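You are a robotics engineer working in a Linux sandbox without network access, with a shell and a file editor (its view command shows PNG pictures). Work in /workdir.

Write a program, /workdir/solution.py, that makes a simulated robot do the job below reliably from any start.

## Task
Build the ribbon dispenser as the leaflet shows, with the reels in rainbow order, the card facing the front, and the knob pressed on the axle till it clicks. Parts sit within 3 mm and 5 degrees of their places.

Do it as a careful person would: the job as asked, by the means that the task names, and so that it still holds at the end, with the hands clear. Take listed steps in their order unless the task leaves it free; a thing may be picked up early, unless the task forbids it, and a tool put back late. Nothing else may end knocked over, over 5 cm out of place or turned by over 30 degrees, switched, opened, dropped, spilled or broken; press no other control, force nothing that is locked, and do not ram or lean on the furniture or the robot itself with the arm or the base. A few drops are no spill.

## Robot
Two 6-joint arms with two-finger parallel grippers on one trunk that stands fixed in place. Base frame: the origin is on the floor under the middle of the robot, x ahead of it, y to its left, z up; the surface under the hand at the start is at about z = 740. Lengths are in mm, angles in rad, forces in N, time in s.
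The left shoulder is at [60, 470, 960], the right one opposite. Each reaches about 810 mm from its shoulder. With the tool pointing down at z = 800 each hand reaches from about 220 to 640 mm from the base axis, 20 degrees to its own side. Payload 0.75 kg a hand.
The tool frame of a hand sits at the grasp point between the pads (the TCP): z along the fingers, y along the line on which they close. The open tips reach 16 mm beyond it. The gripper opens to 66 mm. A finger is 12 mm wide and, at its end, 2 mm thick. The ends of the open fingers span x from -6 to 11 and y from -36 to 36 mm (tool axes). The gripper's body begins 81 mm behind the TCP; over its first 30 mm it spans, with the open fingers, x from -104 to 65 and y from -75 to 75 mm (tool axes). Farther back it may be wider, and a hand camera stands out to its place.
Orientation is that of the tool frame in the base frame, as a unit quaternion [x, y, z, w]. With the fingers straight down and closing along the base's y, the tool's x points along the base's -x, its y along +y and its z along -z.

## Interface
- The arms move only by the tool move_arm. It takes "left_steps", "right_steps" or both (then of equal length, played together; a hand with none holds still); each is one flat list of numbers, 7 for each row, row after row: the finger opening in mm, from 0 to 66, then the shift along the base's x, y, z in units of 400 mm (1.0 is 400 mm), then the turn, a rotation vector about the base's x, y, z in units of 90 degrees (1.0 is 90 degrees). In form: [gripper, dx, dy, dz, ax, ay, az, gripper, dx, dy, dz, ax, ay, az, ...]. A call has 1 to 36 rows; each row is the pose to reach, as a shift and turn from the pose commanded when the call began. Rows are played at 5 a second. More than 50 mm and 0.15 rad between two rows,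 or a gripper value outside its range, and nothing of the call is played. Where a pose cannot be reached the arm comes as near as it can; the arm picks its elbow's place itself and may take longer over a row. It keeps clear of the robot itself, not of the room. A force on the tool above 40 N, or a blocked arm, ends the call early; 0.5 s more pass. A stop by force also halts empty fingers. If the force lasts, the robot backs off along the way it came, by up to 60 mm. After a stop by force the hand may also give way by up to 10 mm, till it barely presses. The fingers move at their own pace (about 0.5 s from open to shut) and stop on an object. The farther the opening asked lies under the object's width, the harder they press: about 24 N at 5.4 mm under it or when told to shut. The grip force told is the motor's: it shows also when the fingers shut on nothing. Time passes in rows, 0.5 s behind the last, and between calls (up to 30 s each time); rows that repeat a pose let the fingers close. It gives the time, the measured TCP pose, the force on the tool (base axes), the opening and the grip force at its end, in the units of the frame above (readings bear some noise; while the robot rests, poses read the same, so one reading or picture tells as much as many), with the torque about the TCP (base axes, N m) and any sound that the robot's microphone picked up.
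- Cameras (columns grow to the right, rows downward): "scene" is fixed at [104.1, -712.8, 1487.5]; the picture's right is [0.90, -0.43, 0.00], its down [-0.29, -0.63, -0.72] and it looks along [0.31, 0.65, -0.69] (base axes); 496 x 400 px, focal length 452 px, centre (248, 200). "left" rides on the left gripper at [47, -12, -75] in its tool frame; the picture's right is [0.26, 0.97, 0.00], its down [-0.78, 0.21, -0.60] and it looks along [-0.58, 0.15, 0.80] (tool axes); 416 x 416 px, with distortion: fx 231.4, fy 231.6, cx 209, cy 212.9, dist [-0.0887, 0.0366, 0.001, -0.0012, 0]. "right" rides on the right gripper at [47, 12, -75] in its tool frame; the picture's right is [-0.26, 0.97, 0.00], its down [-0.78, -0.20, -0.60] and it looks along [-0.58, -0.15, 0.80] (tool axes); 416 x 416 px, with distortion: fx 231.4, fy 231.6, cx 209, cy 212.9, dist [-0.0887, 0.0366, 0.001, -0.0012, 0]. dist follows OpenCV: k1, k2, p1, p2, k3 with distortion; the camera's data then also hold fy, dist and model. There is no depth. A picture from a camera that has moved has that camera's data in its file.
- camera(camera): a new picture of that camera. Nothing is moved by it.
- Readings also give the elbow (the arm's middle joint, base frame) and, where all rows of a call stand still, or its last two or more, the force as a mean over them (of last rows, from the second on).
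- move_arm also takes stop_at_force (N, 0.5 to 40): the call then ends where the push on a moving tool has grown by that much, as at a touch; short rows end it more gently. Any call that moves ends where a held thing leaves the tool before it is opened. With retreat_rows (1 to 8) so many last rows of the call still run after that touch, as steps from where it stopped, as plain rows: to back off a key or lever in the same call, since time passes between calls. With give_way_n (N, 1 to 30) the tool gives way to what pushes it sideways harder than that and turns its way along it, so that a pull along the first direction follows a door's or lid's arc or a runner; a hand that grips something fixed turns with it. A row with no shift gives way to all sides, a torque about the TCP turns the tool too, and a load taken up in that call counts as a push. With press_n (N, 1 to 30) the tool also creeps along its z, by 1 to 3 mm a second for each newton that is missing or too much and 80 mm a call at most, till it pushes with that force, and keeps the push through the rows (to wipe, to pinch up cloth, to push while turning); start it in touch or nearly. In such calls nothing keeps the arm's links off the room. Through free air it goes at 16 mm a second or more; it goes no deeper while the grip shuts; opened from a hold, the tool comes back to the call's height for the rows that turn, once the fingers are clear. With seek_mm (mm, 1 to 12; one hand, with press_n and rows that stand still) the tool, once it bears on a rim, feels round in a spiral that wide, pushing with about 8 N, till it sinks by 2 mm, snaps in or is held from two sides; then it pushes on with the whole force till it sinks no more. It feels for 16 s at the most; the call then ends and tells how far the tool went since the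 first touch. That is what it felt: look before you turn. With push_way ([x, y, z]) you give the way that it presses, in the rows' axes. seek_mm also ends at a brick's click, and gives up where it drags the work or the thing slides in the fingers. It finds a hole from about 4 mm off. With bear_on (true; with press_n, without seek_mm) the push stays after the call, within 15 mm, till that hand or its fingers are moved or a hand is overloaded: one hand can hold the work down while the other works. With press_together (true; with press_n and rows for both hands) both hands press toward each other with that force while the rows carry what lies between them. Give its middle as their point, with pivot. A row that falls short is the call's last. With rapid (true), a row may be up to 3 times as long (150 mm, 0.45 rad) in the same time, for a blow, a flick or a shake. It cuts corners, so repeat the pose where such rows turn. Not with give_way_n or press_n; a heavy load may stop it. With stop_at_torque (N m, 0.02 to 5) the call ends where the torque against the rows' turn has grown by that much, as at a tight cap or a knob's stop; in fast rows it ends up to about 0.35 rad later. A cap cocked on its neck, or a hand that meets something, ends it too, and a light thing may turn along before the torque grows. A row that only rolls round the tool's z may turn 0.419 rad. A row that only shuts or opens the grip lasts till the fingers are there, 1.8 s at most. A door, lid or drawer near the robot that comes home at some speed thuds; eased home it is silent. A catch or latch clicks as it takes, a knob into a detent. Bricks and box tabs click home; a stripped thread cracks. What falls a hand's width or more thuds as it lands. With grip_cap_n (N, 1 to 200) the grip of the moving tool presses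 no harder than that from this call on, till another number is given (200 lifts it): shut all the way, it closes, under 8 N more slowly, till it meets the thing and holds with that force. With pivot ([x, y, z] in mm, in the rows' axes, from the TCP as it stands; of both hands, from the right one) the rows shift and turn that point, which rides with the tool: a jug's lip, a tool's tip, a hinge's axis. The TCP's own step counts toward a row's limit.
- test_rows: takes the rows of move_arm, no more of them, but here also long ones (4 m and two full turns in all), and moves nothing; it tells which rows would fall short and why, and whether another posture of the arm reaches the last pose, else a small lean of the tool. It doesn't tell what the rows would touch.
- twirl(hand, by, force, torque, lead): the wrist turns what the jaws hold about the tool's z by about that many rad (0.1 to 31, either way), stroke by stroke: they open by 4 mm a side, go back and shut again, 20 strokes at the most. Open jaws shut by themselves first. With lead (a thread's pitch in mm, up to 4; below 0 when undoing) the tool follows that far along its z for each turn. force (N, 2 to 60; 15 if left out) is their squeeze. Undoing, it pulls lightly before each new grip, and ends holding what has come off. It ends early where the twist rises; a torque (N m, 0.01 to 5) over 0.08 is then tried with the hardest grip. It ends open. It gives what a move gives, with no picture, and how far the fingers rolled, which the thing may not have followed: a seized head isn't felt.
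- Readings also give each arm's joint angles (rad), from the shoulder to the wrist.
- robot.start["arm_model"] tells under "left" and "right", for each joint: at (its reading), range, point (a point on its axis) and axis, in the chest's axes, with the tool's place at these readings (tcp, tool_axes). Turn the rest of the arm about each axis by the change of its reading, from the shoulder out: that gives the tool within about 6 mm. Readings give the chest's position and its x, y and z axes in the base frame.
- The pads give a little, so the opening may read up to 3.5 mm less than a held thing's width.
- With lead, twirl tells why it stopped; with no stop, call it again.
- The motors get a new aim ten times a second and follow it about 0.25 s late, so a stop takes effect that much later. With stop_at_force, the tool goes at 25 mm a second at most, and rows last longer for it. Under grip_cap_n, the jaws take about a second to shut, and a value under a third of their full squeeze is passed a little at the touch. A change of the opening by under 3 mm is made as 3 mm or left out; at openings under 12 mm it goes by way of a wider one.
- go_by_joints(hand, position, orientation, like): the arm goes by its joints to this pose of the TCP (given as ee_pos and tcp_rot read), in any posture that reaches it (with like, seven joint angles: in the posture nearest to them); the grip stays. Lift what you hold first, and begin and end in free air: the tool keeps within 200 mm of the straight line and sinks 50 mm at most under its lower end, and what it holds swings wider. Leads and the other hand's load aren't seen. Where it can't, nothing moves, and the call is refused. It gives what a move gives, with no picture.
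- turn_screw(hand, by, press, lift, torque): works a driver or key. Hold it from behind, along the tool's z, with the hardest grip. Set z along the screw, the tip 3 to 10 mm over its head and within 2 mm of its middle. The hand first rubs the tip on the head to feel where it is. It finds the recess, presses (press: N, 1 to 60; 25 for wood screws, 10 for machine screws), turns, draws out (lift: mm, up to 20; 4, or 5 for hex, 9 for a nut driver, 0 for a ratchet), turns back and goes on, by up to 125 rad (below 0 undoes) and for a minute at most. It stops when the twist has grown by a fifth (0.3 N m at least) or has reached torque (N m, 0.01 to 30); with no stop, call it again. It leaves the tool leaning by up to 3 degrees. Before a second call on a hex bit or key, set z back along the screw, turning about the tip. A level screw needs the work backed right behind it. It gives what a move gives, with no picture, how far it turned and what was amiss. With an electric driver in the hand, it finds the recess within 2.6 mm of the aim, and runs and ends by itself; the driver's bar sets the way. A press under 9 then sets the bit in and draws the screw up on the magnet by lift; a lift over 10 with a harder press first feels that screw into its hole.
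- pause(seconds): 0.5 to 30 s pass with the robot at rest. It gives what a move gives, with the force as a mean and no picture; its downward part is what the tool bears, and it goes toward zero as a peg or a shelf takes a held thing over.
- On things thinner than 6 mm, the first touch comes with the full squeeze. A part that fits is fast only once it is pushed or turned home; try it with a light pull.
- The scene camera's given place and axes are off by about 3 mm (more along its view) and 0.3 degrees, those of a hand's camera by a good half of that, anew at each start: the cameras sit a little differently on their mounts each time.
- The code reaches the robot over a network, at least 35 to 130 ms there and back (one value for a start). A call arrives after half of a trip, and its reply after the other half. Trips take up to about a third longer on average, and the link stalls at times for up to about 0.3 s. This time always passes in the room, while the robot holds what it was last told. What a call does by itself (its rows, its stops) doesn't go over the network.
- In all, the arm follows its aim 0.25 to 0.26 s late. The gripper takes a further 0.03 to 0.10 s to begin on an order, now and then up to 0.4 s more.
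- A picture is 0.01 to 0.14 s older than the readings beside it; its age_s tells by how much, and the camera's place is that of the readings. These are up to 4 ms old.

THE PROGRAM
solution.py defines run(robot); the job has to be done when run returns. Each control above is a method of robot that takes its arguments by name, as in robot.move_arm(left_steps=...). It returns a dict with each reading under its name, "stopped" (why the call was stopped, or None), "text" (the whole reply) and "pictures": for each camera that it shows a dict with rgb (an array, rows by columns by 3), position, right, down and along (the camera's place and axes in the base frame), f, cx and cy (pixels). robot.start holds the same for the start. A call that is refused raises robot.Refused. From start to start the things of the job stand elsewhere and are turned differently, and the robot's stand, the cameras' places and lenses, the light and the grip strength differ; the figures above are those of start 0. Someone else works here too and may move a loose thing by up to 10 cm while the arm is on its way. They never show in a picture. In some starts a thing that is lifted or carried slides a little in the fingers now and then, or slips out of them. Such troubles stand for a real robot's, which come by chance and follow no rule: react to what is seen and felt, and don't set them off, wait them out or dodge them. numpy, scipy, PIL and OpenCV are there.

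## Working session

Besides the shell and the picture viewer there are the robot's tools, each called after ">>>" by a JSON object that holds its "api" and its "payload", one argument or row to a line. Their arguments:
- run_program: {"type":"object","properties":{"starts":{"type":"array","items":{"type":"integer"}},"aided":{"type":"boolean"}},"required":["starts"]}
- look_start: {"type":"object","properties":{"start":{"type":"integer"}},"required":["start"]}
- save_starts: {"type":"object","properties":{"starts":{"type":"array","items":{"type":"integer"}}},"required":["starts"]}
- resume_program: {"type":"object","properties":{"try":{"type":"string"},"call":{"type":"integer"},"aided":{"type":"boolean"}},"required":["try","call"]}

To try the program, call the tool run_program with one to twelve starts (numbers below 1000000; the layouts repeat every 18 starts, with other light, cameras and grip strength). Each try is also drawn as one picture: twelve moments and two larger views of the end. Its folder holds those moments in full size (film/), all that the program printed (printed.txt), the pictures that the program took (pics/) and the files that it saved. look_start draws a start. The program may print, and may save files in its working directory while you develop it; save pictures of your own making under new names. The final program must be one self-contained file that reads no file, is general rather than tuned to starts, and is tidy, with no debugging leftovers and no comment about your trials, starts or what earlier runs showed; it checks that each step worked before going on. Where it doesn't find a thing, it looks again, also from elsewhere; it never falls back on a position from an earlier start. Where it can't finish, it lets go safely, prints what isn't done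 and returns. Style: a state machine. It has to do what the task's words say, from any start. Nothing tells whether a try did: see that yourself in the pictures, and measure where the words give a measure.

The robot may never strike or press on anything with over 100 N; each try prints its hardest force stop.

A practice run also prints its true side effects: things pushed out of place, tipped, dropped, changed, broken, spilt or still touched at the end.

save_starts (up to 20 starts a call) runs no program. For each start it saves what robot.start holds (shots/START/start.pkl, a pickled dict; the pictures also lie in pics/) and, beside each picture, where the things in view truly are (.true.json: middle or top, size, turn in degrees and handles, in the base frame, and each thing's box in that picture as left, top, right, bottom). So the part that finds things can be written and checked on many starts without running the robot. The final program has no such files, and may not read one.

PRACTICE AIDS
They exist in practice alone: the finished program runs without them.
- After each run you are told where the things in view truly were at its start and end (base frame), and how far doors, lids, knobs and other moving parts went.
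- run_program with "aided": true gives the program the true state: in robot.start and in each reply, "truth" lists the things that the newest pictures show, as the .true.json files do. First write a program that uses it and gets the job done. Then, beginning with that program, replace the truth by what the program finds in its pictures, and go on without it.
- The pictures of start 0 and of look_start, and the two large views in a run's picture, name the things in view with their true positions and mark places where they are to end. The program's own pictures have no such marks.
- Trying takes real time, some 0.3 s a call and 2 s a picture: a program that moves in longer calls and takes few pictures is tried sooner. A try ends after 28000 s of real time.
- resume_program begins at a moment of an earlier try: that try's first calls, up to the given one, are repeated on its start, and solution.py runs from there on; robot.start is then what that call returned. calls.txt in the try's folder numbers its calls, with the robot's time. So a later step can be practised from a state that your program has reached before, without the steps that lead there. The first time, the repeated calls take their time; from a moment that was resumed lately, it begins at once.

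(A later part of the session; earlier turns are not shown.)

View /workdir/tmp/m.png

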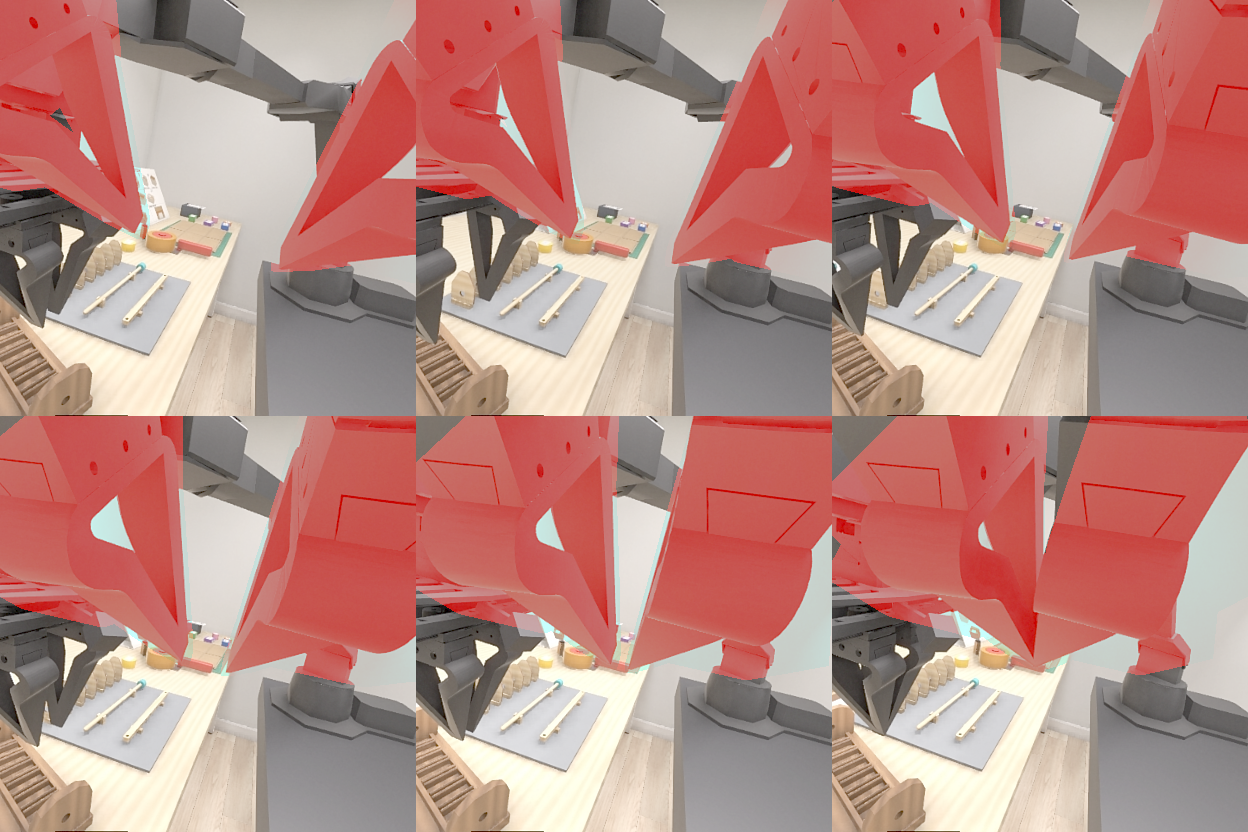

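```bash
cd /workdir && ls && ls src runs && cat src/a_geometry.py
```

```text
ba0.py
ba1.py
ba2.py
base.py
crop.py
dry.py
e1.py
e2.py
e3.py
e4.py
e5.py
e6.py
kits.py
models.py
mont.py
pics
plot.py
runs
sheet.py
shots
solution.py
src
start0
t1.py
t10.py
t11.py
t12.py
t13.py
t14.py
t15.py
t16.py
t17.py
t18.py
t2.py
t3.py
t4.py
t5.py
t6.py
t7.py
t8.py
t9.py
tmp
vis.py
xlib.py
runs:
002_start1
003_start0
004_start11
005_start17
005_start6
006_start2
007_start11
008_start17

src:
a_geometry.py
b_shapes.py
c_vision.py
"""Builds the ribbon dispenser with two arms and their hand cameras.

Everything is found by fitting edge models of the parts to the pictures.  The same pictures calibrate the
arms.  A state machine takes the leaflet's steps in order and checks each part where it has been put.
Lengths are in mm, angles in rad, poses are 4 x 4 matrices.
"""
from collections import namedtuple

import cv2
import numpy as np
from numpy.linalg import inv, norm
from scipy.optimize import linear_sum_assignment
from scipy.spatial import cKDTree
from scipy.spatial.transform import Rotation

TABLE = 740.0
DEG = np.pi / 180
X, Y, Z = np.eye(3)


class Trouble(Exception):
    """A step did not work."""


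# ---------------------------------------------------------------- geometry

def unit(v):
    return np.asarray(v, float) / norm(v)


def pose(rotation=None, position=(0, 0, 0)):
    T = np.eye(4)
    if rotation is not None:
        T[:3, :3] = rotation
    T[:3, 3] = position
    return T


def shift(x=0.0, y=0.0, z=0.0):
    return pose(None, (x, y, z))


def turn(vector):
    return pose(cv2.Rodrigues(np.array(vector, float))[0])


def flat_pose(x, y, yaw, z=TABLE):
    return shift(x, y, z) @ turn(Z * yaw)


def yaw_of(T):
    return np.arctan2(T[1, 0], T[0, 0])


def wrapped(angle):
    return (angle + np.pi) % (2 * np.pi) - np.pi


def rotation_vector(T):
    return Rotation.from_matrix(T[:3, :3]).as_rotvec()


def motion(d):
    """The pose that turns by d[:3] and shifts by d[3:]."""
    return shift(*d[3:]) @ turn(d[:3])


def difference(A, B):
    """The d with B = A @ motion(d)."""
    D = inv(A) @ B
    return np.r_[rotation_vector(D), D[:3, 3]]


def between(A, B, share):
    return A @ motion(difference(A, B) * share)


def apply(T, points):
    return np.asarray(points, float) @ T[:3, :3].T + T[:3, 3]


def spread(turns, shifts):
    """The covariance of a pose, from standard deviations in degrees and mm."""
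    return np.diag(np.r_[np.ones(3) * turns * DEG, np.ones(3) * shifts] ** 2)


def hand_turn(heading, tilt):
    """Fingers down and tilted towards the heading, which is also where the camera looks."""
    return turn(Z * heading) @ turn(Y * (np.pi - tilt))


# ---------------------------------------------------------------- kinematics of an arm

UPPER_ARM, FOREARM, WRIST_TO_TCP, ELBOW_BEND = 305.9, 300.0, 199.7, 0.1974
JOINT_LOW = np.array([-3.05, -1.81, 0.04, -3.05, 0.25, -3.05])
JOINT_HIGH = np.array([3.05, 1.22, 3.10, 3.05, 2.19, 3.05])
FLANGE = turn(Y * np.pi / 2)


def shoulder(side):
    return np.array([60.0, 470.0 * side, 960.0])


def forward(side, q):
    elbow = shift(*shoulder(side)) @ turn(Z * q[0]) @ turn(Y * (q[1] + ELBOW_BEND)) @ shift(z=UPPER_ARM)
    wrist = elbow @ turn(Y * (q[2] - ELBOW_BEND - np.pi / 2)) @ shift(FOREARM)
    return wrist @ turn(X * q[3]) @ turn(Y * q[4]) @ turn(X * q[5]) @ shift(WRIST_TO_TCP) @ FLANGE


def inverse(side, T):
    """The joints that put the TCP at T, and how far the wrist is then from the shoulder."""
    wrist = T[:3, 3] - WRIST_TO_TCP * T[:3, 2] - shoulder(side)
    stretch = norm(wrist)
    d = np.clip(stretch, 20, UPPER_ARM + FOREARM - 0.01)
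    waist = np.arctan2(wrist[1], wrist[0])
    lean = np.arctan2(norm(wrist[:2]), wrist[2])
    upper = lean - np.arccos((UPPER_ARM ** 2 + d * d - FOREARM ** 2) / (2 * UPPER_ARM * d)) - ELBOW_BEND
    fore = lean + np.arccos((FOREARM ** 2 + d * d - UPPER_ARM ** 2) / (2 * FOREARM * d))
    M = (turn(Z * waist) @ turn(Y * (fore - np.pi / 2))).T @ T @ FLANGE.T
    return np.array([waist, upper, fore - upper, np.arctan2(M[1, 0], -M[2, 0]),
                     np.arccos(np.clip(M[0, 0], -1, 1)), np.arctan2(M[0, 1], M[0, 2])]), stretch
```

```bash
cd /workdir && cat src/b_shapes.py
```

```text
# ---------------------------------------------------------------- edge models

class Solid:
    """A convex body, lofted through rings of points."""

    def __init__(self, rings, smooth=False, drawn=True):
        rings = np.array(rings, float)
        m, n, _ = rings.shape
        self.corners = rings.reshape(-1, 3)
        faces = [range(n), range((m - 1) * n, m * n)]
        faces += [[a * n + i, a * n + (i + 1) % n, (a + 1) * n + (i + 1) % n, (a + 1) * n + i]
                  for a in range(m - 1) for i in range(n)]
        planes = []
        for face in faces:
            p = self.corners[list(face)]
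            middle = p.mean(0)
            normal = unit(np.cross(p - middle, np.roll(p, -1, 0) - middle).sum(0))
            normal *= np.sign(normal @ (middle - self.corners.mean(0)))
            planes.append(np.r_[normal, normal @ middle])
        self.planes = np.array(planes)
        normals = self.planes[:, :3]
        walls = normals[2:].reshape(m - 1, n, 3)
        self.edges = []
        for a in range(m if drawn else 0):
            for i in range(n):
                self.edges.append((rings[a, i], rings[a, (i + 1) % n], walls[a - 1, i] if a else normals[0],
                                   walls[a, i] if a < m - 1 else normals[1], False))
                if a < m - 1:
                    self.edges.append((rings[a, i], rings[a + 1, i], walls[a, i - 1], walls[a, i], smooth))


def ring(profile, axis, at):
    return np.insert(np.array(profile, float), axis, at, axis=1)


def rectangle(a0, a1, b0, b1):
    return [(a0, b0), (a1, b0), (a1, b1), (a0, b1)]


def circle(a, b, radius, n=32):
    angles = np.arange(n) * 2 * np.pi / n
    return np.c_[np.cos(angles), np.sin(angles)] * radius * (1 + 3.3 / n ** 2) + (a, b)


def mirrored(half, middle=0.0):
    return [(middle + a, b) for a, b in half] + [(middle - a, b) for a, b in half[::-1]]


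def prism(profile, axis, low, high):
    return Solid([ring(profile, axis, low), ring(profile, axis, high)])


def box(x0, x1, y0, y1, z0, z1):
    return prism(rectangle(x0, x1, y0, y1), 2, z0, z1)


def block(x, y, half_x, half_y, z0, z1):
    return box(x - half_x, x + half_x, y - half_y, y + half_y, z0, z1)


def lathe(steps, axis=0, centre=(0, 0), n=32, drawn=True):
    return Solid([ring(circle(*centre, radius, n), axis, at) for at, radius in steps], True, drawn)


def marking(loop, normal):
    """The edges of a loop that is drawn on a face."""
    return [(a, b, normal, normal, False) for a, b in zip(loop, np.roll(loop, -1, 0))]


class Shape:
    """Points along the edges of a rigid thing, with the bodies that can hide them."""

    def __init__(self, solids, markings=(), step=2.0):
        rows = []
        for a, b, face1, face2, smooth in [e for s in solids for e in s.edges] + [e for m in markings for e in m]:
            n = max(1, round(norm(b - a) / step))
            rows += [np.r_[a + (b - a) * (k + 0.5) / n, unit(b - a), face1, face2, smooth] for k in range(n)]
        rows = np.array(rows)
        self.points, self.along, self.face1, self.face2 = (rows[:, k:k + 3] for k in (0, 3, 6, 9))
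        self.smooth = rows[:, 12] > 0
        self.planes = np.vstack([s.planes for s in solids]).astype(np.float32)
        self.first_plane = np.cumsum([0] + [len(s.planes) for s in solids[:-1]])
        corners = np.vstack([s.corners for s in solids])
        self.low, self.high = corners.min(0), corners.max(0)
        self.middle, self.radius = (self.low + self.high) / 2, norm(self.high - self.low) / 2
        self.corners = np.array(np.meshgrid(*zip(self.low, self.high))).reshape(3, -1).T

    def hides(self, eye, points, skin):
        """Which points lie behind the shape, shrunk by skin, as seen from the eye."""
        rays = points - eye
        near = norm(np.cross(rays, self.middle - eye), axis=1) < (self.radius + 2) * norm(rays, axis=1)
        slope = rays[near].astype(np.float32) @ self.planes[:, :3].T
        slope[np.abs(slope) < 1e-6] = 1e-6
        cut = (self.planes[:, 3] - skin - self.planes[:, :3] @ eye).astype(np.float32) / slope
        enter = np.maximum.reduceat(np.where(slope < 0, cut, 0), self.first_plane, axis=1)
        leave = np.minimum.reduceat(np.where(slope > 0, cut, 1), self.first_plane, axis=1)
        near[near] = (np.maximum(enter, 0) < np.minimum(leave, 1)).any(1)
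        return near


# The stand's x runs along the axle to the right, its y to the back; its origin is under its middle.
AXLE_Y, AXLE_Z, DECK, PLATE_IN, PLATE_OUT, PLATE_TOP = 21.0, 38.7, 13.7, 95.3, 105.3, 69.7
PITCH, PIN_X, PIN_Y, POST_TOP, SLOT_Y = 25.0, 100.0, -25.0, 27.5, -47.0
STAND_FEET, MAT_TOP = 1.5, 7.0


def stand_shape():
    solids = [block(0, 0, 107.6, 54.6, 0, DECK), block(0, SLOT_Y, 31.4, 4.3, DECK, 20.8)]
    markings = [marking(ring(rectangle(-29.3, 29.3, SLOT_Y - 2.1, SLOT_Y + 2.1), 2, 20.8), Z)]
    plate = mirrored([(30, DECK), (30, 49.5), (25, 61.6), (12, PLATE_TOP)], AXLE_Y)
    hole = circle(AXLE_Y, AXLE_Z, 4.5, 12)
    for s in (-1, 1):
        solids += [prism(plate, 0, s * PLATE_IN, s * PLATE_OUT),
                   block(0, AXLE_Y + s * 20.7, PLATE_IN, 2.15, DECK, 20.5),
                   block(s * PIN_X, PIN_Y, 5.9, 5.9, DECK, POST_TOP),
                   lathe([(POST_TOP, 2.4), (35.7, 2.4), (38.7, 1.5)], 2, (s * PIN_X, PIN_Y), 12)]
        markings += [marking(ring(hole, 0, s * PLATE_IN), -s * X), marking(ring(hole, 0, s * PLATE_OUT), s * X)]
        for x in np.arange(-3, 4) * PITCH + s * 3.3:
            rib = [(x - 1.5, DECK), (x + 1.5, DECK), (x + 1.5, 22.2), (x, 24.7), (x - 1.5, 22.2)]
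            solids.append(prism(rib, 1, AXLE_Y - 18.55, AXLE_Y + 18.55))
    return Shape(solids, markings)


def reel_shape():
    solids = [lathe([(-6, 24), (6, 24)], drawn=False)] + [lathe([(s * 5.95, 25), (s * 7.05, 25)]) for s in (-1, 1)]
    return Shape(solids, [marking(ring(circle(0, 0, radius, 24), 0, s * 7.05), s * X)
                          for radius in (19, 11, 7.9) for s in (-1, 1)])


def divider_shape():
    body = mirrored([(26, -16), (26, 16.8), (14.7, 36.7), (7.4, 45)])
    return Shape([prism(body, 0, -1.5, 1.5), box(-1.5, 1.5, -17.5, 17.5, -25, -16)],
                 [marking(ring(circle(0, 0, 5.8, 16), 0, s * 1.5), s * X) for s in (-1, 1)])


AXLE_LENGTH = 224.0
STAND, REEL, DIVIDER = stand_shape(), reel_shape(), divider_shape()
AXLE = Shape([lathe([(-AXLE_LENGTH, 1.4), (2.4 - AXLE_LENGTH, 3.8), (0, 3.8)]), lathe([(0, 10.9), (15.6, 10.9), (18, 8.2)])])
KNOB = Shape([lathe([(-20, 8.4), (-17.5, 11), (0, 11)])], [marking(ring(circle(0, 0, 4.4, 12), 0, 0), X)])
BAR = Shape([block(0, 0, 106, 6, 0, 8)], [marking(ring(circle(s * PIN_X, 0, 3, 12), 2, 8), Z) for s in (-1, 1)])
CARD = Shape([block(0, 0, 27.5, 1, 0, 28)], [marking(ring(rectangle(-25.5, 25.5, 24, 26.1), 1, -1), -Y)])

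# Each mat has the axes of a stand that faces the robot.  The homes are where the parts lie on it.
REEL_HOMES = [shift(x, y, 32) for y in (-47.5, 47.5) for x in (-90, -30, 30, 90)]
DIVIDER_HOMES = [shift(38 * k, 0, 32) for k in range(-3, 4)]
KNOB_HOME, CARD_HOME = shift(75, -132.8, 18.1), shift(-60.6, -133.5, MAT_TOP)
AXLE_HOME, BAR_HOME = shift(103, -90.6, 23.2), shift(0, -165, 15.9)
LEFT_MAT = Shape([box(-144.9, 134.8, -178.4, 101.3, 0, MAT_TOP), block(-60.6, -133.5, 31.4, 4, MAT_TOP, 15.9)]
                 + [block(65, -132.8 + s * 11, 6.8, 1.5, MAT_TOP, 10.1) for s in (-1, 1)]
                 + [block(*home[:2, 3], 10.8, 22, MAT_TOP, 14) for home in REEL_HOMES], step=3)
RIGHT_MAT = Shape([box(-139.8, 139.8, -229.8, 49.8, 0, MAT_TOP)]
                  + [block(*home[:2, 3], 4.65, 21.5, MAT_TOP, 15.9) for home in DIVIDER_HOMES]
                  + [block(x, -90.6, 4, 7.1, MAT_TOP, 24.3) for x in (-69.8, 60)]
                  + [block(x, -165, 3.9, 11.9, MAT_TOP, 15.9) for x in (-60, 60)], step=3)

# The hand's frame has the tool's axes, with its origin between the finger tips.
CAMERA_MOUNT = {1: motion([-0.5442, -0.4186, 1.2641, 46.7, -13, -93.6]),
                -1: motion([-0.4484, -0.5827, 1.7593, 46.7, 13, -93.6])}
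TCP_TO_TIPS = shift(0.5, 0, 18)
FINGER_EDGES = np.array([[[-1.98, -0.45, -1.94], [-24.26, 5.76, -63.47]], [[3.35, -0.25, 0.43], [-3.41, -0.14, -0.62]],
                         [[5.46, -0.03, -0.54], [13.85, 18.22, -42.31]], [[0.9, 1.67, -20.43], [-14.88, 6.0, -64.54]]])
FINGER_BARS = [[(4, 0.5), (-3.6, 0), (-10, -18), (8.5, -18)], [(-1, -17), (-10, -17), (-28, -72), (-18, -72)],
               [(8.5, -17), (-2.5, -17), (6, -59), (15, -51)], [(15, -50), (6, -58), (14, -76), (29, -72), (27, -60)],
               [(-28, -68), (22, -68), (22, -80), (-40, -90)]]


def finger_edges(opening):
    """Points on the fingers' outlines, and the edges' directions there."""
    points, along = [], []
    for s in (-1, 1):
        for a, b in (FINGER_EDGES + Y * opening / 2) * (1, s, 1):
            n = round(norm(b - a) / 2)
            points += [a + (b - a) * (k + 0.5) / n for k in range(n)]
            along += [unit(b - a)] * n
    return np.array(points), np.array(along)


def finger_bodies(opening):
    """The fingers as convex clouds of points."""
    share = np.linspace(0, 1, 6)[:, None, None]
    for s in (-1, 1):
        for bar in FINGER_BARS:
            corners = np.array([(x, s * (opening / 2 + y), z) for x, z in bar for y in (-0.1 * z - 0.4, 1 - 0.42 * z)])
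            yield (corners * share + np.roll(corners, 2, 0) * (1 - share)).reshape(-1, 3)
```

```bash
cd /workdir && cat src/c_vision.py
```

```text
# ---------------------------------------------------------------- pictures

Edges = namedtuple('Edges', 'points along')
Fit = namedtuple('Fit', 'pose cov score count')


class Picture:
    """A camera's picture.  Its methods take poses in the camera's frame."""

    def __init__(self, data):
        self.image = np.asarray(data['rgb'], np.float32)
        self.size = np.array(self.image.shape[1::-1])
        self.focal = np.array([data['f'], data.get('fy', data['f'])])
        self.centre = np.array([data['cx'], data['cy']], float)
        self.lens = np.array(data.get('dist', np.zeros(5)), float)
        u, _, vt = np.linalg.svd(np.array([data['right'], data['down'], data['along']], float).T)
        self.read_pose = pose(u @ vt, data['position'])
        self.blocked = np.zeros(self.image.shape[:2], bool)
        self.fields = {}

    def project(self, points):
        depth = np.maximum(points[..., 2], 1)
        x, y = points[..., 0] / depth, points[..., 1] / depth
        k1, k2, p1, p2 = self.lens[:4]
        r = np.minimum(x * x + y * y, 3)
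        gain = 1 + r * (k1 + k2 * r)
        return np.stack([x * gain + 2 * p1 * x * y + p2 * (r + 2 * x * x),
                         y * gain + 2 * p2 * x * y + p1 * (r + 2 * y * y)], -1) * self.focal + self.centre

    def sample(self, pixels):
        pixels = pixels.astype(np.float32)
        return cv2.remap(self.image, pixels[..., 0], pixels[..., 1], cv2.INTER_CUBIC, borderMode=cv2.BORDER_REPLICATE)

    def block(self, clouds):
        mask = np.zeros(self.blocked.shape, np.uint8)
        for cloud in clouds:
            cv2.fillConvexPoly(mask, cv2.convexHull(np.rint(self.project(cloud)).astype(np.int32)), 1)
        self.blocked |= cv2.dilate(mask, np.ones((7, 7))) > 0

    def clear(self, points):
        """Which points lie in the picture, and not on the fingers."""
        pixels = self.project(points)
        inside = (points[..., 2] > 20) & (pixels > 5).all(-1) & (pixels < self.size - 6).all(-1)
        index = np.rint(np.clip(pixels, 0, self.size - 1)).astype(int)
        return inside & ~self.blocked[index[..., 1], index[..., 0]]

    def visible(self, members, T, others=()):
        """The edges of a group of (shape, pose in the group) that show, with the group at T."""
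        bodies = [(shape, T @ place, 0.15) for shape, place in members] + [(shape, at, -1.0) for shape, at in others]
        points, along = [], []
        for shape, place in members:
            at = T @ place
            view = inv(at)[:3, 3] - shape.points
            view /= norm(view, axis=1)[:, None]
            a, b = (shape.face1 * view).sum(1), (shape.face2 * view).sum(1)
            shown = np.where(shape.smooth, a * b < 0, np.maximum(a, b) > 0.03) & self.clear(apply(at, shape.points))
            points.append(apply(place, shape.points[shown]))
            along.append(shape.along[shown] @ place[:3, :3].T)
        points, along = np.vstack(points), np.vstack(along)
        for shape, at, skin in bodies:
            shown = ~shape.hides(inv(at)[:3, 3], apply(inv(at) @ T, points), skin)
            points, along = points[shown], along[shown]
        return Edges(points, along)

    def measure(self, edges, T, reach):
        """How far each edge lies beside its image, how much that counts, and how it changes with the pose."""
        at = apply(T, edges.points)
        pixels = self.project(at)
        tangent = (self.project(at + 0.2 * edges.along @ T[:3, :3].T) - pixels) * 5
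        length = norm(tangent, axis=1)
        tangent /= length[:, None] + 1e-9
        normal = tangent[:, ::-1] * (-1, 1)
        steps = np.arange(-reach - 1.5, reach + 1.6, 0.5)
        line = pixels[:, None] + normal[:, None] * steps[:, None]
        profile = sum(self.sample(line + tangent[:, None] * side) for side in (-1, 0, 1)) / 3
        slope = norm(profile[:, 4:] - profile[:, :-4] + profile[:, 3:-1] - profile[:, 1:-3], axis=2) / 2
        a, b, c = slope[:, :-2], slope[:, 1:-1], slope[:, 2:]
        strength = np.where((b > a) & (b >= c), b / (0.06 * norm(profile[:, 3:-3], axis=2) + 5), 0)
        offsets = steps[3:-3] + 0.5 * np.clip((a - c) / (2 * (a - 2 * b + c) - 1e-6), -0.5, 0.5)
        best = np.arange(len(at)), (np.minimum(strength, 3) * np.exp(-(offsets / reach) ** 2)).argmax(1)
        weight = np.minimum(length, 1)
        i, j = cKDTree(pixels).query_pairs(3.6, output_type='ndarray').T
        gap = np.abs(((pixels[i] - pixels[j]) * normal[i]).sum(1))
        close = (np.abs((normal[i] * normal[j]).sum(1)) > 0.95) & (gap > 0.45) & (gap < 2.2)
        weight[np.unique(np.r_[i[close], j[close]])] *= 0.3
        pull = np.stack([((self.project(at + 0.01 * axis) - pixels) * normal).sum(1) * 100 for axis in T[:3, :3].T], 1)
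        return offsets[best], strength[best], weight, np.c_[np.cross(edges.points, pull), pull]

    def fit(self, edges_at, prior, cov, start=None, reaches=(5, 3, 2, 2)):
        """The likeliest pose, given the edges in the picture and a prior pose with its covariance."""
        T, stiffness = prior if start is None else start, inv(cov)
        for reach in reaches:
            edges = edges_at(T)
            if len(edges.points) < 12:
                return Fit(T, cov, 0.0, 0)
            offset, strength, weight, J = self.measure(edges, T, reach)
            trust = weight * np.clip(strength - 0.5, 0, 1) * 4 / (1 + weight.sum() / 30)
            away, d = difference(prior, T), np.zeros(6)
            for width in reach * np.array([1, 0.6, 0.4, 0.3]):
                weighted = J.T * trust / (1 + ((offset - J @ d) / width) ** 2) ** 2
                d = np.linalg.solve(weighted @ J + stiffness, weighted @ offset - stiffness @ away)
            T = T @ motion(d)
        found = (np.abs(offset - J @ d) < 1) & (strength > 1)
        return Fit(T, inv(weighted @ J + stiffness), weight @ found / weight.sum(), weight.sum())

    def field(self, blur):
        """Edge directions as doubled angles, smeared by blur pixels."""
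        if blur not in self.fields:
            smooth = cv2.GaussianBlur(self.image, (0, 0), 0.8)
            gx, gy = cv2.Sobel(smooth, -1, 1, 0) / 8, cv2.Sobel(smooth, -1, 0, 1) / 8
            doubled = np.dstack([(gx * gx - gy * gy).sum(2), (2 * gx * gy).sum(2)])
            doubled /= (norm(doubled, axis=2) + (0.04 * norm(smooth, axis=2) + 4) ** 2)[..., None]
            doubled[self.blocked] = 0
            doubled[[0, 1, 2, 3, -1]] = doubled[:, [0, -1]] = 0
            self.fields[blur] = cv2.GaussianBlur(doubled, (0, 0), blur)
        return self.fields[blur]

    def rate(self, edges, poses, blur):
        """How well the picture's edges run along the given ones, for each of many poses."""
        field, marks = self.field(blur), []
        points, along = edges.points.astype(np.float32), edges.along.astype(np.float32)
        for some in np.array_split(poses.astype(np.float32), len(poses) // 2000 + 1):
            rotation = some[:, :3, :3].transpose(0, 2, 1)
            at, way = points @ rotation + some[:, None, :3, 3], along @ rotation
            pixels = self.project(at).astype(np.float32)
            seen = cv2.remap(field, pixels[..., 0], pixels[..., 1], cv2.INTER_LINEAR)
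            u, v = (way[..., k] * at[..., 2] - way[..., 2] * at[..., k] for k in (0, 1))
            marks.append(((seen[..., 0] * (v * v - u * u) - seen[..., 1] * 2 * u * v) / (u * u + v * v + 1e-6)).mean(1))
        return np.concatenate(marks)

    def scan(self, edges, poses, count):
        """The best few of many poses that differ from each other, each improved by small random steps."""
        marks = self.rate(edges, poses, 3)
        order = np.argsort(-marks)[:600]
        places = self.project(np.stack([apply(T, edges.points[::8]) for T in poses[order]]))
        chosen = []
        for k in range(len(order)):
            if len(chosen) < 3 * count and all(norm(places[k] - places[j], axis=1).mean() > 7 for j in chosen):
                chosen.append(k)
        best, middle = poses[order[chosen]], shift(*edges.points.mean(0))
        size = norm(edges.points - middle[:3, 3], axis=1).mean()
        for blur in (3, 2, 1.2):
            step = blur * np.median(best[:, 2, 3]) / self.focal[0] * 0.7
            moves = middle @ scattered(np.eye(4), spread(min(step / size / DEG, 6), step), 150) @ inv(middle)
            tried = best[:, None] @ moves
            marks = self.rate(edges, tried.reshape(-1, 4, 4), blur).reshape(len(best), -1)
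            best = tried[np.arange(len(best)), marks.argmax(1)]
        return best[np.argsort(-marks.max(1))[:count]]


RANDOM = np.random.default_rng(0)


def scattered(T, cov, count):
    """T itself and random poses around it."""
    d = RANDOM.standard_normal((count, 6)) @ np.linalg.cholesky(cov).T
    d[0] = 0
    moves = np.tile(np.eye(4), (count, 1, 1))
    moves[:, :3, :3], moves[:, :3, 3] = Rotation.from_rotvec(d[:, :3]).as_matrix(), d[:, 3:]
    return T @ moves


def thinned(edges, count):
    """A few of the edge points, spread evenly."""
    distance, chosen = np.full(len(edges.points), np.inf), [0]
    while len(chosen) < min(count, len(edges.points)):
        distance = np.minimum(distance, norm(edges.points - edges.points[chosen[-1]], axis=1))
        chosen.append(distance.argmax())
    return Edges(edges.points[chosen], edges.along[chosen])


def top_edges(members):
    """The edges of a group that show from anywhere above it."""
    points, along = [], []
    for shape, place in members:
        up = place[2, :3]
        top = (np.maximum(shape.face1 @ up, shape.face2 @ up) > 0.7) & ~shape.smooth
        top |= shape.smooth & ((shape.face1 @ up) * (shape.face2 @ up) <= 0) & (np.abs(shape.along @ up) < 0.3)
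        top &= np.abs((shape.face1 - shape.face2) @ up) + ~shape.smooth > 1e-3
        points.append(apply(place, shape.points[top]))
        along.append(shape.along[top] @ place[:3, :3].T)
    return Edges(np.vstack(points), np.vstack(along))
```

```bash
cd /workdir && cat xlib.py && cat e6.py && cat kits.py && cat mont.py crop.py && cat t18.py
```

```text
import pickle, json, os, time, numpy as np, cv2
from scipy.spatial.transform import Rotation as Rot
def unit(v):
    v=np.asarray(v,float); return v/np.linalg.norm(v)
def rv(v): return Rot.from_rotvec(v).as_matrix()
def logR(R): return Rot.from_matrix(R).as_rotvec()
def T_of(R,p):
    T=np.eye(4); T[:3,:3]=R; T[:3,3]=p; return T
inv=np.linalg.inv
def cam_T(pic):
    R=np.array([pic['right'],pic['down'],pic['along']],float).T
    u,_,vt=np.linalg.svd(R)
    return T_of(u@vt,pic['position'])
DOWN=np.diag([-1.,1,-1])
class Arm:
    def __init__(s,robot,name):
        s.r=robot; s.n=name; s.last=robot.start
        s.cmd=s.read(); s.grip=66.
        s.X=inv(s.read())@cam_T(robot.start['pictures'][name]) if name in robot.start.get('pictures',{}) else None
    def read(s):
        return T_of(Rot.from_quat(s.last[s.n+'_tcp_rot']).as_matrix(),s.last[s.n+'_ee_pos'])
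    def rows(s,T,grip=None,step=35.,astep=0.13,hold=1):
        g=s.grip if grip is None else grip
        d=T[:3,3]-s.cmd[:3,3]; w=logR(T[:3,:3]@s.cmd[:3,:3].T)
        n=int(max(1,np.ceil(np.linalg.norm(d)/step),np.ceil(np.linalg.norm(w)/astep)))
        rows=[]
        for k in list(range(1,n+1))+[n]*hold:
            rows+= [g]+list(d*k/n/400)+list(w*k/n/(np.pi/2))
        return [float(x) for x in rows]
    def go(s,T,grip=None,step=35.,astep=0.13,hold=1,**kw):
        rows=s.rows(T,grip,step,astep,hold)
        s.last=s.r.move_arm(**{s.n+'_steps':rows},**kw)
        s.cmd=T.copy()
        if grip is not None: s.grip=grip
        e=inv(T)@s.read()
        print(s.n,'cmd',np.round(T[:3,3],1),'err',np.round(s.read()[:3,3]-T[:3,3],1),np.round(np.degrees(logR(s.read()[:3,:3]@T[:3,:3].T)),1),'F',s.last[s.n+'_wrist_force'],'stop',s.last['stopped'],'t',s.last['t'],list(s.last.get('pictures',{})))
        return s.last
    def look_from(s,pos,target,up):
        z=unit(np.array(target,float)-pos); y=unit(np.array(up,float)-z*np.dot(up,z)); x=np.cross(y,z)
        return T_of(np.array([x,y,z]).T,pos)@inv(s.X)
LOG=[]
def shot(arm,tag=''):
    r=arm.r.camera(camera=arm.n); LOG.append((tag,arm.n,r,arm.last,arm.cmd.copy())); return r
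def dump(name='log.pkl'):
    pickle.dump(LOG,open(name,'wb'))
UP,FORE,HAND,BEND=305.9,300.0,199.7,0.1974
LIM=np.array([[-3.05433,3.05433],[-1.81514,1.22173],[0.03491,3.10669],[-3.05433,3.05433],[-1.8326,2.19911],[-3.05433,3.05433]])
def Rx(a): return rv([a,0,0])
def Ry(a): return rv([0,a,0])
def Rz(a): return rv([0,0,a])
def ik(side,T):
    "side +1 left, -1 right; joints in a mirror-free convention: yaw, shoulder, elbow, roll, pitch, roll"
    w=T[:3,3]-HAND*T[:3,2]-np.array([60,470*side,960.])
    yaw=np.arctan2(w[1],w[0]); r=np.hypot(w[0],w[1]); d=np.linalg.norm(w)
    if d>=UP+FORE: return None
    a=np.arccos((UP**2+d*d-FORE**2)/(2*UP*d)); b=np.arccos((FORE**2+d*d-UP**2)/(2*FORE*d))
    e=np.arctan2(r,w[2]); q2=e-a-BEND; q4=e+b-q2
    F=Rz(yaw)@Ry(q2+q4-np.pi/2)
    M=F.T@T[:3,:3]@np.array([[0,0,-1],[0,1,0],[1,0,0.]])
    q6=np.arccos(np.clip(M[0,0],-1,1)); q5=np.arctan2(M[1,0],-M[2,0]); q7=np.arctan2(M[0,1],M[0,2])
    return np.array([yaw,q2,q4,q5,q6,q7]),d
def ok(side,T,dmax=595):
    r=ik(side,T)
    return r is not None and r[1]<dmax and np.all(r[0]>LIM[:,0]+.03) and np.all(r[0]<LIM[:,1]-.03)

def orient(yaw=0,tilt=0,lean=0):
    return Rz(np.radians(yaw))@Rx(np.radians(lean))@Ry(-np.radians(tilt))@DOWN
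def aim(arm,target,R,dist,px=(209,110)):
    d=unit([(px[0]-209)/231.4,(px[1]-212.9)/231.6,1])
    p=(arm.X@np.r_[d*dist,1])[:3]
    return T_of(R,np.array(target,float)-R@p)
def visit(arm,T,tag,zmin=850):
    side=1 if arm.n=='left' else -1
    if not ok(side,T) or T[2,3]<zmin:
        print('skip',tag,np.round(T[:3,3]),ik(side,T)); return
    arm.go(T,hold=2); shot(arm,tag)
TOOL=np.array([[0,0,1],[0,1,0],[-1,0,0.]])
def fk(side,q):
    A=Rz(q[0]); p=np.array([60,470*side,960.])+A@Ry(q[1]+BEND)@[0,0,UP]
    F=A@Ry(q[1]+q[2]-np.pi/2); p=p+F[:,0]*FORE
    H=F@Rx(q[3])@Ry(q[4])@Rx(q[5])
    return T_of(H@TOOL,p+H[:,0]*HAND)
def play(arm,poses,grip=None,**kw):
    g=arm.grip if grip is None else grip
    for k in range(0,len(poses),36):
        rows=[]
        for T in poses[k:k+36]:
            rows+=[g]+list((T[:3,3]-arm.cmd[:3,3])/400)+list(logR(T[:3,:3]@arm.cmd[:3,:3].T)/(np.pi/2))
        arm.last=arm.r.move_arm(**{arm.n+'_steps':[float(x) for x in rows]},**kw)
        arm.cmd=T.copy()
    arm.grip=g
    return arm.last
def jgo(arm,T,hold=2):
    side=1 if arm.n=='left' else -1
    a=ik(side,arm.cmd)[0]; b=ik(side,T)[0]
    n=1
    while True:
        P=[fk(side,a+(b-a)*k/n) for k in range(n+1)]
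        if all(np.linalg.norm(A[:3,3]-B[:3,3])<40 and np.linalg.norm(logR(A[:3,:3]@B[:3,:3].T))<.14 for A,B in zip(P,P[1:])): break
        n+=1
    return play(arm,P[1:]+[T]*hold)
def survey(arm,views,tag,zmin=845,xmax=1e9):
    side=1 if arm.n=='left' else -1
    for T in views:
        if not ok(side,T,590) or T[2,3]<zmin or T[0,3]>xmax or ik(side,T)[0][4]<.3: continue
        H=arm.cmd.copy(); H[2,3]=max(H[2,3],900)
        if ok(side,H): jgo(arm,H,0)
        H=T.copy(); H[2,3]=max(H[2,3],900)
        if ok(side,H): jgo(arm,H,0)
        jgo(arm,T); shot(arm,tag)
def run(robot):
    L=Arm(robot,'left'); R=Arm(robot,'right')
    tr=robot.start['truth']
    jgo(L,T_of(DOWN,[300,400,1050])); jgo(R,T_of(DOWN,[300,-400,1050]))
    rc=np.mean([t['centre'] for t in tr if 'reel' in t['name']],0); dc=np.mean([t['centre'] for t in tr if 'divider' in t['name']],0)
    rng=np.random.default_rng(1)
    for A,side,c,tg,zm in ((L,1,rc,[(-133,61,-10),(-130,-75,-12),(-133,61,-10),(-130,-75,-12),(-47,-90,0),(-47,90,0),(0,0,0)],812),(R,-1,dc,[(0,114,-10),(0,-114,-15),(-90,115,-20),(-90,-115,-20),(-165,100,-20),(-165,-100,-20),(-80,0,-20)],835)):
        V=[]
        while len(V)<28:
            k=len(V)%7; tgt=c+tg[k]
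            yaw=rng.uniform(-130,130)-side*20; tilt=rng.uniform(-10,48)
            T=aim(A,tgt,orient(yaw,tilt),rng.uniform(110,160) if k<6 else 300,(209,rng.uniform(80,130)))
            if ok(side,T,590) and T[2,3]>zm-(20 if k>1 and side<0 and T[0,3]<dc[0]-60 and abs(yaw)<60 else 0) and T[0,3]<rc[0]+90 and ik(side,T)[0][4]>.35: V.append((yaw,T))
        V.sort(key=lambda v:v[0])
        survey(A,[v[1] for v in V],'mat',800)
        H=A.cmd.copy(); H[2,3]=920; 
        if ok(side,H): jgo(A,H)
        jgo(A,T_of(DOWN,[300,400*side,1050]))
    jgo(L,aim(L,[350,-50,975],orient(-75,50),170,(209,100)))
    for g,yaws in ((66.,(-60,-30,15,60,105)),(14.,(150,105,60,15))):
        R.grip=g
        for y in yaws:
            jgo(R,T_of(orient(y,0),[350,-50,950])); shot(L,'hand'); shot(R,'self')
    for g in (0.,3.,8.,20.,30.,46.):
        R.grip=L.grip=g; play(R,[R.cmd]*4); play(L,[L.cmd]*4); shot(L,'hand'); shot(R,'self')
    dump()
from vis import *
LP=dict(x0=-180.,x1=95.,y0=-130.,y1=130.,hm=6.,gx=47.5,gy=60.,rz=32.,rr=25.,rw=7.,fw=5.9,rb=24.,l1=19.,l2=11.,l3=8.,hx=22.,hy=11.,hz=14.,
 cx=-133.,cy=61.,cl=28.,ct=.8,cz=35.,chx=4.,chy=31.,chz=16.,cs1=33.,cs2=31.,csy=26.,kx=-130.,ky=-75.,kz=17.,kr=11.,k0=-10.,k1=7.,k2=10.,kr2=8.,kh=4.,kcx=12.,kcy=7.,kcz=10.)
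def mv(S,d):
    S.V=S.V+d; S.planes[:,3]+=S.planes[:,:3]@np.array(d,float); return S
def left(P,only=False,**k):
    globals().update(P); S=[];M=[]
    for a in (-1,1):
        for b in (-1.5,-.5,.5,1.5):
            x,y=a*gx,b*gy
            S.append(lathe((x,rz),1,[(y-fw,rb),(y+fw,rb)],32,edges=False))
            for s in (-1,1):
                S.append(lathe((x,rz),1,[(y+s*fw,rr),(y+s*rw,rr)],32,edges=False))
                M+=[(ring(circle((x,rz),r,32),1,y+s*rw),[0,s,0]) for r in (l1,l2,l3,rr)]
                M.append((ring(circle((x,rz),rr,32),1,y+s*fw),[0,-s,0]))
            S.append(box(x-hx,x+hx,y-hy,y+hy,hm,hz,edges=not only))
    if not only:
        S+=[box(x0,x1,y0,y1,0,hm),box(cx-ct,cx+ct,cy-cl,cy+cl,chz,cz),box(cx-chx,cx+chx,cy-chy,cy+chy,hm,chz),lathe((kx,kz),1,[(ky+k0,kr),(ky+k1,kr),(ky+k2,kr2)],32),box(kx-kcx,kx+kcx,ky-kcy,ky+kcy,hm,kcz)]
        M+=[(ring(rect(cy-csy,cy+csy,cs2,cs1),0,cx-ct),[-1,0,0]),(ring(circle((kx,kz),kh,12),1,ky+k0),[0,-1,0])]
    return Model(S,M,**k)
RP=dict(x0=-215.,x1=45.,y0=-150.,y1=150.,hm=6.,dp=38.,dt=1.5,dw=26.,z1=17.,z2=52.,w3=17.,z3=70.,w4=6.,z4=77.,tw=17.,dh=32.,dr=5.3,hx=21.,hy=5.,hz=15.,
 ax=-90.,az=23.,ar=4.,a0=118.,a1=114.,ar0=2.2,a2=-104.,a3=-118.,a4=-121.,kr=11.,kr2=8.,vy=70.,vw=4.,vx=8.,vz=23.,vc=0.,
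 bx=-165.,by=0.,bl=107.,bw=7.,b0=16.,b1=24.,bh=100.,br=3.,ry=65.,rw=4.,rx=14.)
def right(P,only=False,**k):
    globals().update(P); S=[];M=[]
    for j in range(-3,4):
        y=j*dp
        S+=[prism([(-dw,z1),(dw,z1),(dw,z2),(w3,z3),(w4,z4),(-w4,z4),(-w3,z3),(-dw,z2)],1,y-dt,y+dt),box(-hx,hx,y-hy,y+hy,hm,hz)]
        M+=[(ring(circle((0,dh),dr,12),1,y+s*dt),[0,s,0]) for s in (-1,1)]
    if not only:
        S+=[box(x0,x1,y0,y1,0,hm),lathe((ax,az),1,[(a2,ar),(a1,ar),(a0,ar0)],32),lathe((ax,az),1,[(a2,kr),(a3,kr),(a4,kr2)],32),box(bx-bw,bx+bw,by-bl,by+bl,b0,b1)]
        for s in (-1,1):
            S+=[box(ax-vx,ax+vx,vc+s*vy-vw,vc+s*vy+vw,hm,vz),box(bx-rx,bx+rx,by+s*ry-rw,by+s*ry+rw,hm,b0)]
            M.append((ring(circle((bx,by+s*bh),br,12),2,b1),[0,0,1]))
    return Model(S,M,**k)
def kitpose(tr,name):
    P=np.array([t['centre'] for t in tr if name in t['name']]); y=[t['yaw'] for t in tr if name in t['name']][0]; y=(y+90)%180-90
    return T_of(Rz(np.radians(y)),np.r_[P.mean(0)[:2],740])
def search(v,M,T,n=30,seed=0):
    rng=np.random.default_rng(seed); best=None
    for k in range(n):
        d=np.r_[rng.normal(0,.03,3),rng.normal(0,3,3)]*(k>0)
        T1,r=fit(v,M,exp6(d)@T,(12,9,6,4,3))
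        if best is None or r['q']>best[1]['q']: best=(T1,r)
        if r['q']>.72: break
    return best
import sys, numpy as np, cv2, glob
from PIL import Image
def mont(files,out,cols=3,scale=1.5,rot=False):
    ims=[]
    for f in files:
        im=np.array(Image.open(f).convert('RGB'))
        if rot: im=im[::-1,::-1].copy()
        im=cv2.resize(im,None,fx=scale,fy=scale,interpolation=cv2.INTER_CUBIC)
        cv2.putText(im,f.split('/')[-1][:-4],(5,18),0,0.6,(255,0,255),2)
        ims.append(im)
    h=max(i.shape[0] for i in ims); w=max(i.shape[1] for i in ims)
    rows=-(-len(ims)//cols)
    M=np.zeros((rows*h,cols*w,3),np.uint8)
    for k,im in enumerate(ims): M[k//cols*h:k//cols*h+im.shape[0],k%cols*w:k%cols*w+im.shape[1]]=im
    Image.fromarray(M).save(out)
if __name__=='__main__':
    mont(sys.argv[5:],sys.argv[1],int(sys.argv[2]),float(sys.argv[3]),sys.argv[4]=='r')
import sys, numpy as np, cv2
from PIL import Image
def crop(f,x0,y0,x1,y1,s,rot=True,gamma=0.7):
    im=np.array(Image.open(f).convert('RGB')) if isinstance(f,str) else f
    if rot: im=im[::-1,::-1]
    im=(255*(im[y0:y1,x0:x1]/255.)**gamma).astype(np.uint8)
    return cv2.resize(im,None,fx=s,fy=s,interpolation=cv2.INTER_LANCZOS4)
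def save(ims,out='tmp/m.png',cols=1):
    h=max(i.shape[0] for i in ims); w=max(i.shape[1] for i in ims); rows=-(-len(ims)//cols)
    M=np.zeros((rows*h,cols*w,3),np.uint8)
    for k,im in enumerate(ims): M[k//cols*h:k//cols*h+im.shape[0],k%cols*w:k%cols*w+im.shape[1]]=im
    Image.fromarray(M).save('/workdir/'+out)
import pickle,time,json
exec(''.join(open('src/'+f).read() for f in ('a_geometry.py','b_shapes.py','c_vision.py')))
import xlib
q=np.array([.3,.5,1.2,.4,1.,-.7]); print(np.abs(forward(1,q)-xlib.fk(1,q)).max(),inverse(1,forward(1,q)),np.abs(hand_turn(.3,.4)[:3,:3]-xlib.orient(.3/DEG,.4/DEG)).max())
from crop import save
L=pickle.load(open('runs/008_start17/log.pkl','rb')); H=[l for l in L if l[0]=='hand']; ims=[]
for k in (8,14,13,12,11,9):
    p=Picture(H[k][2]['pictures']['left']); g=H[k][3]['left_grip_width']; T0=inv(CAMERA_MOUNT[1]); E=Edges(*finger_edges(g))
    t=time.time(); f=p.fit(lambda T:E,T0,spread(.25,[1.5,1.5,4]),reaches=(9,7,5,3,2,2)); print(g,np.round(inv(f.pose)[:3,3]-CAMERA_MOUNT[1][:3,3],2),round(f.score,2),time.time()-t)
    if k==8: Tf=f.pose
    p.block([apply(Tf,c) for c in finger_bodies(g)])
    im=(255*(p.image/255)**.5); im[p.blocked,0]=200; ims.append(im.astype(np.uint8)[::-1,::-1])
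save(ims,cols=3)
```

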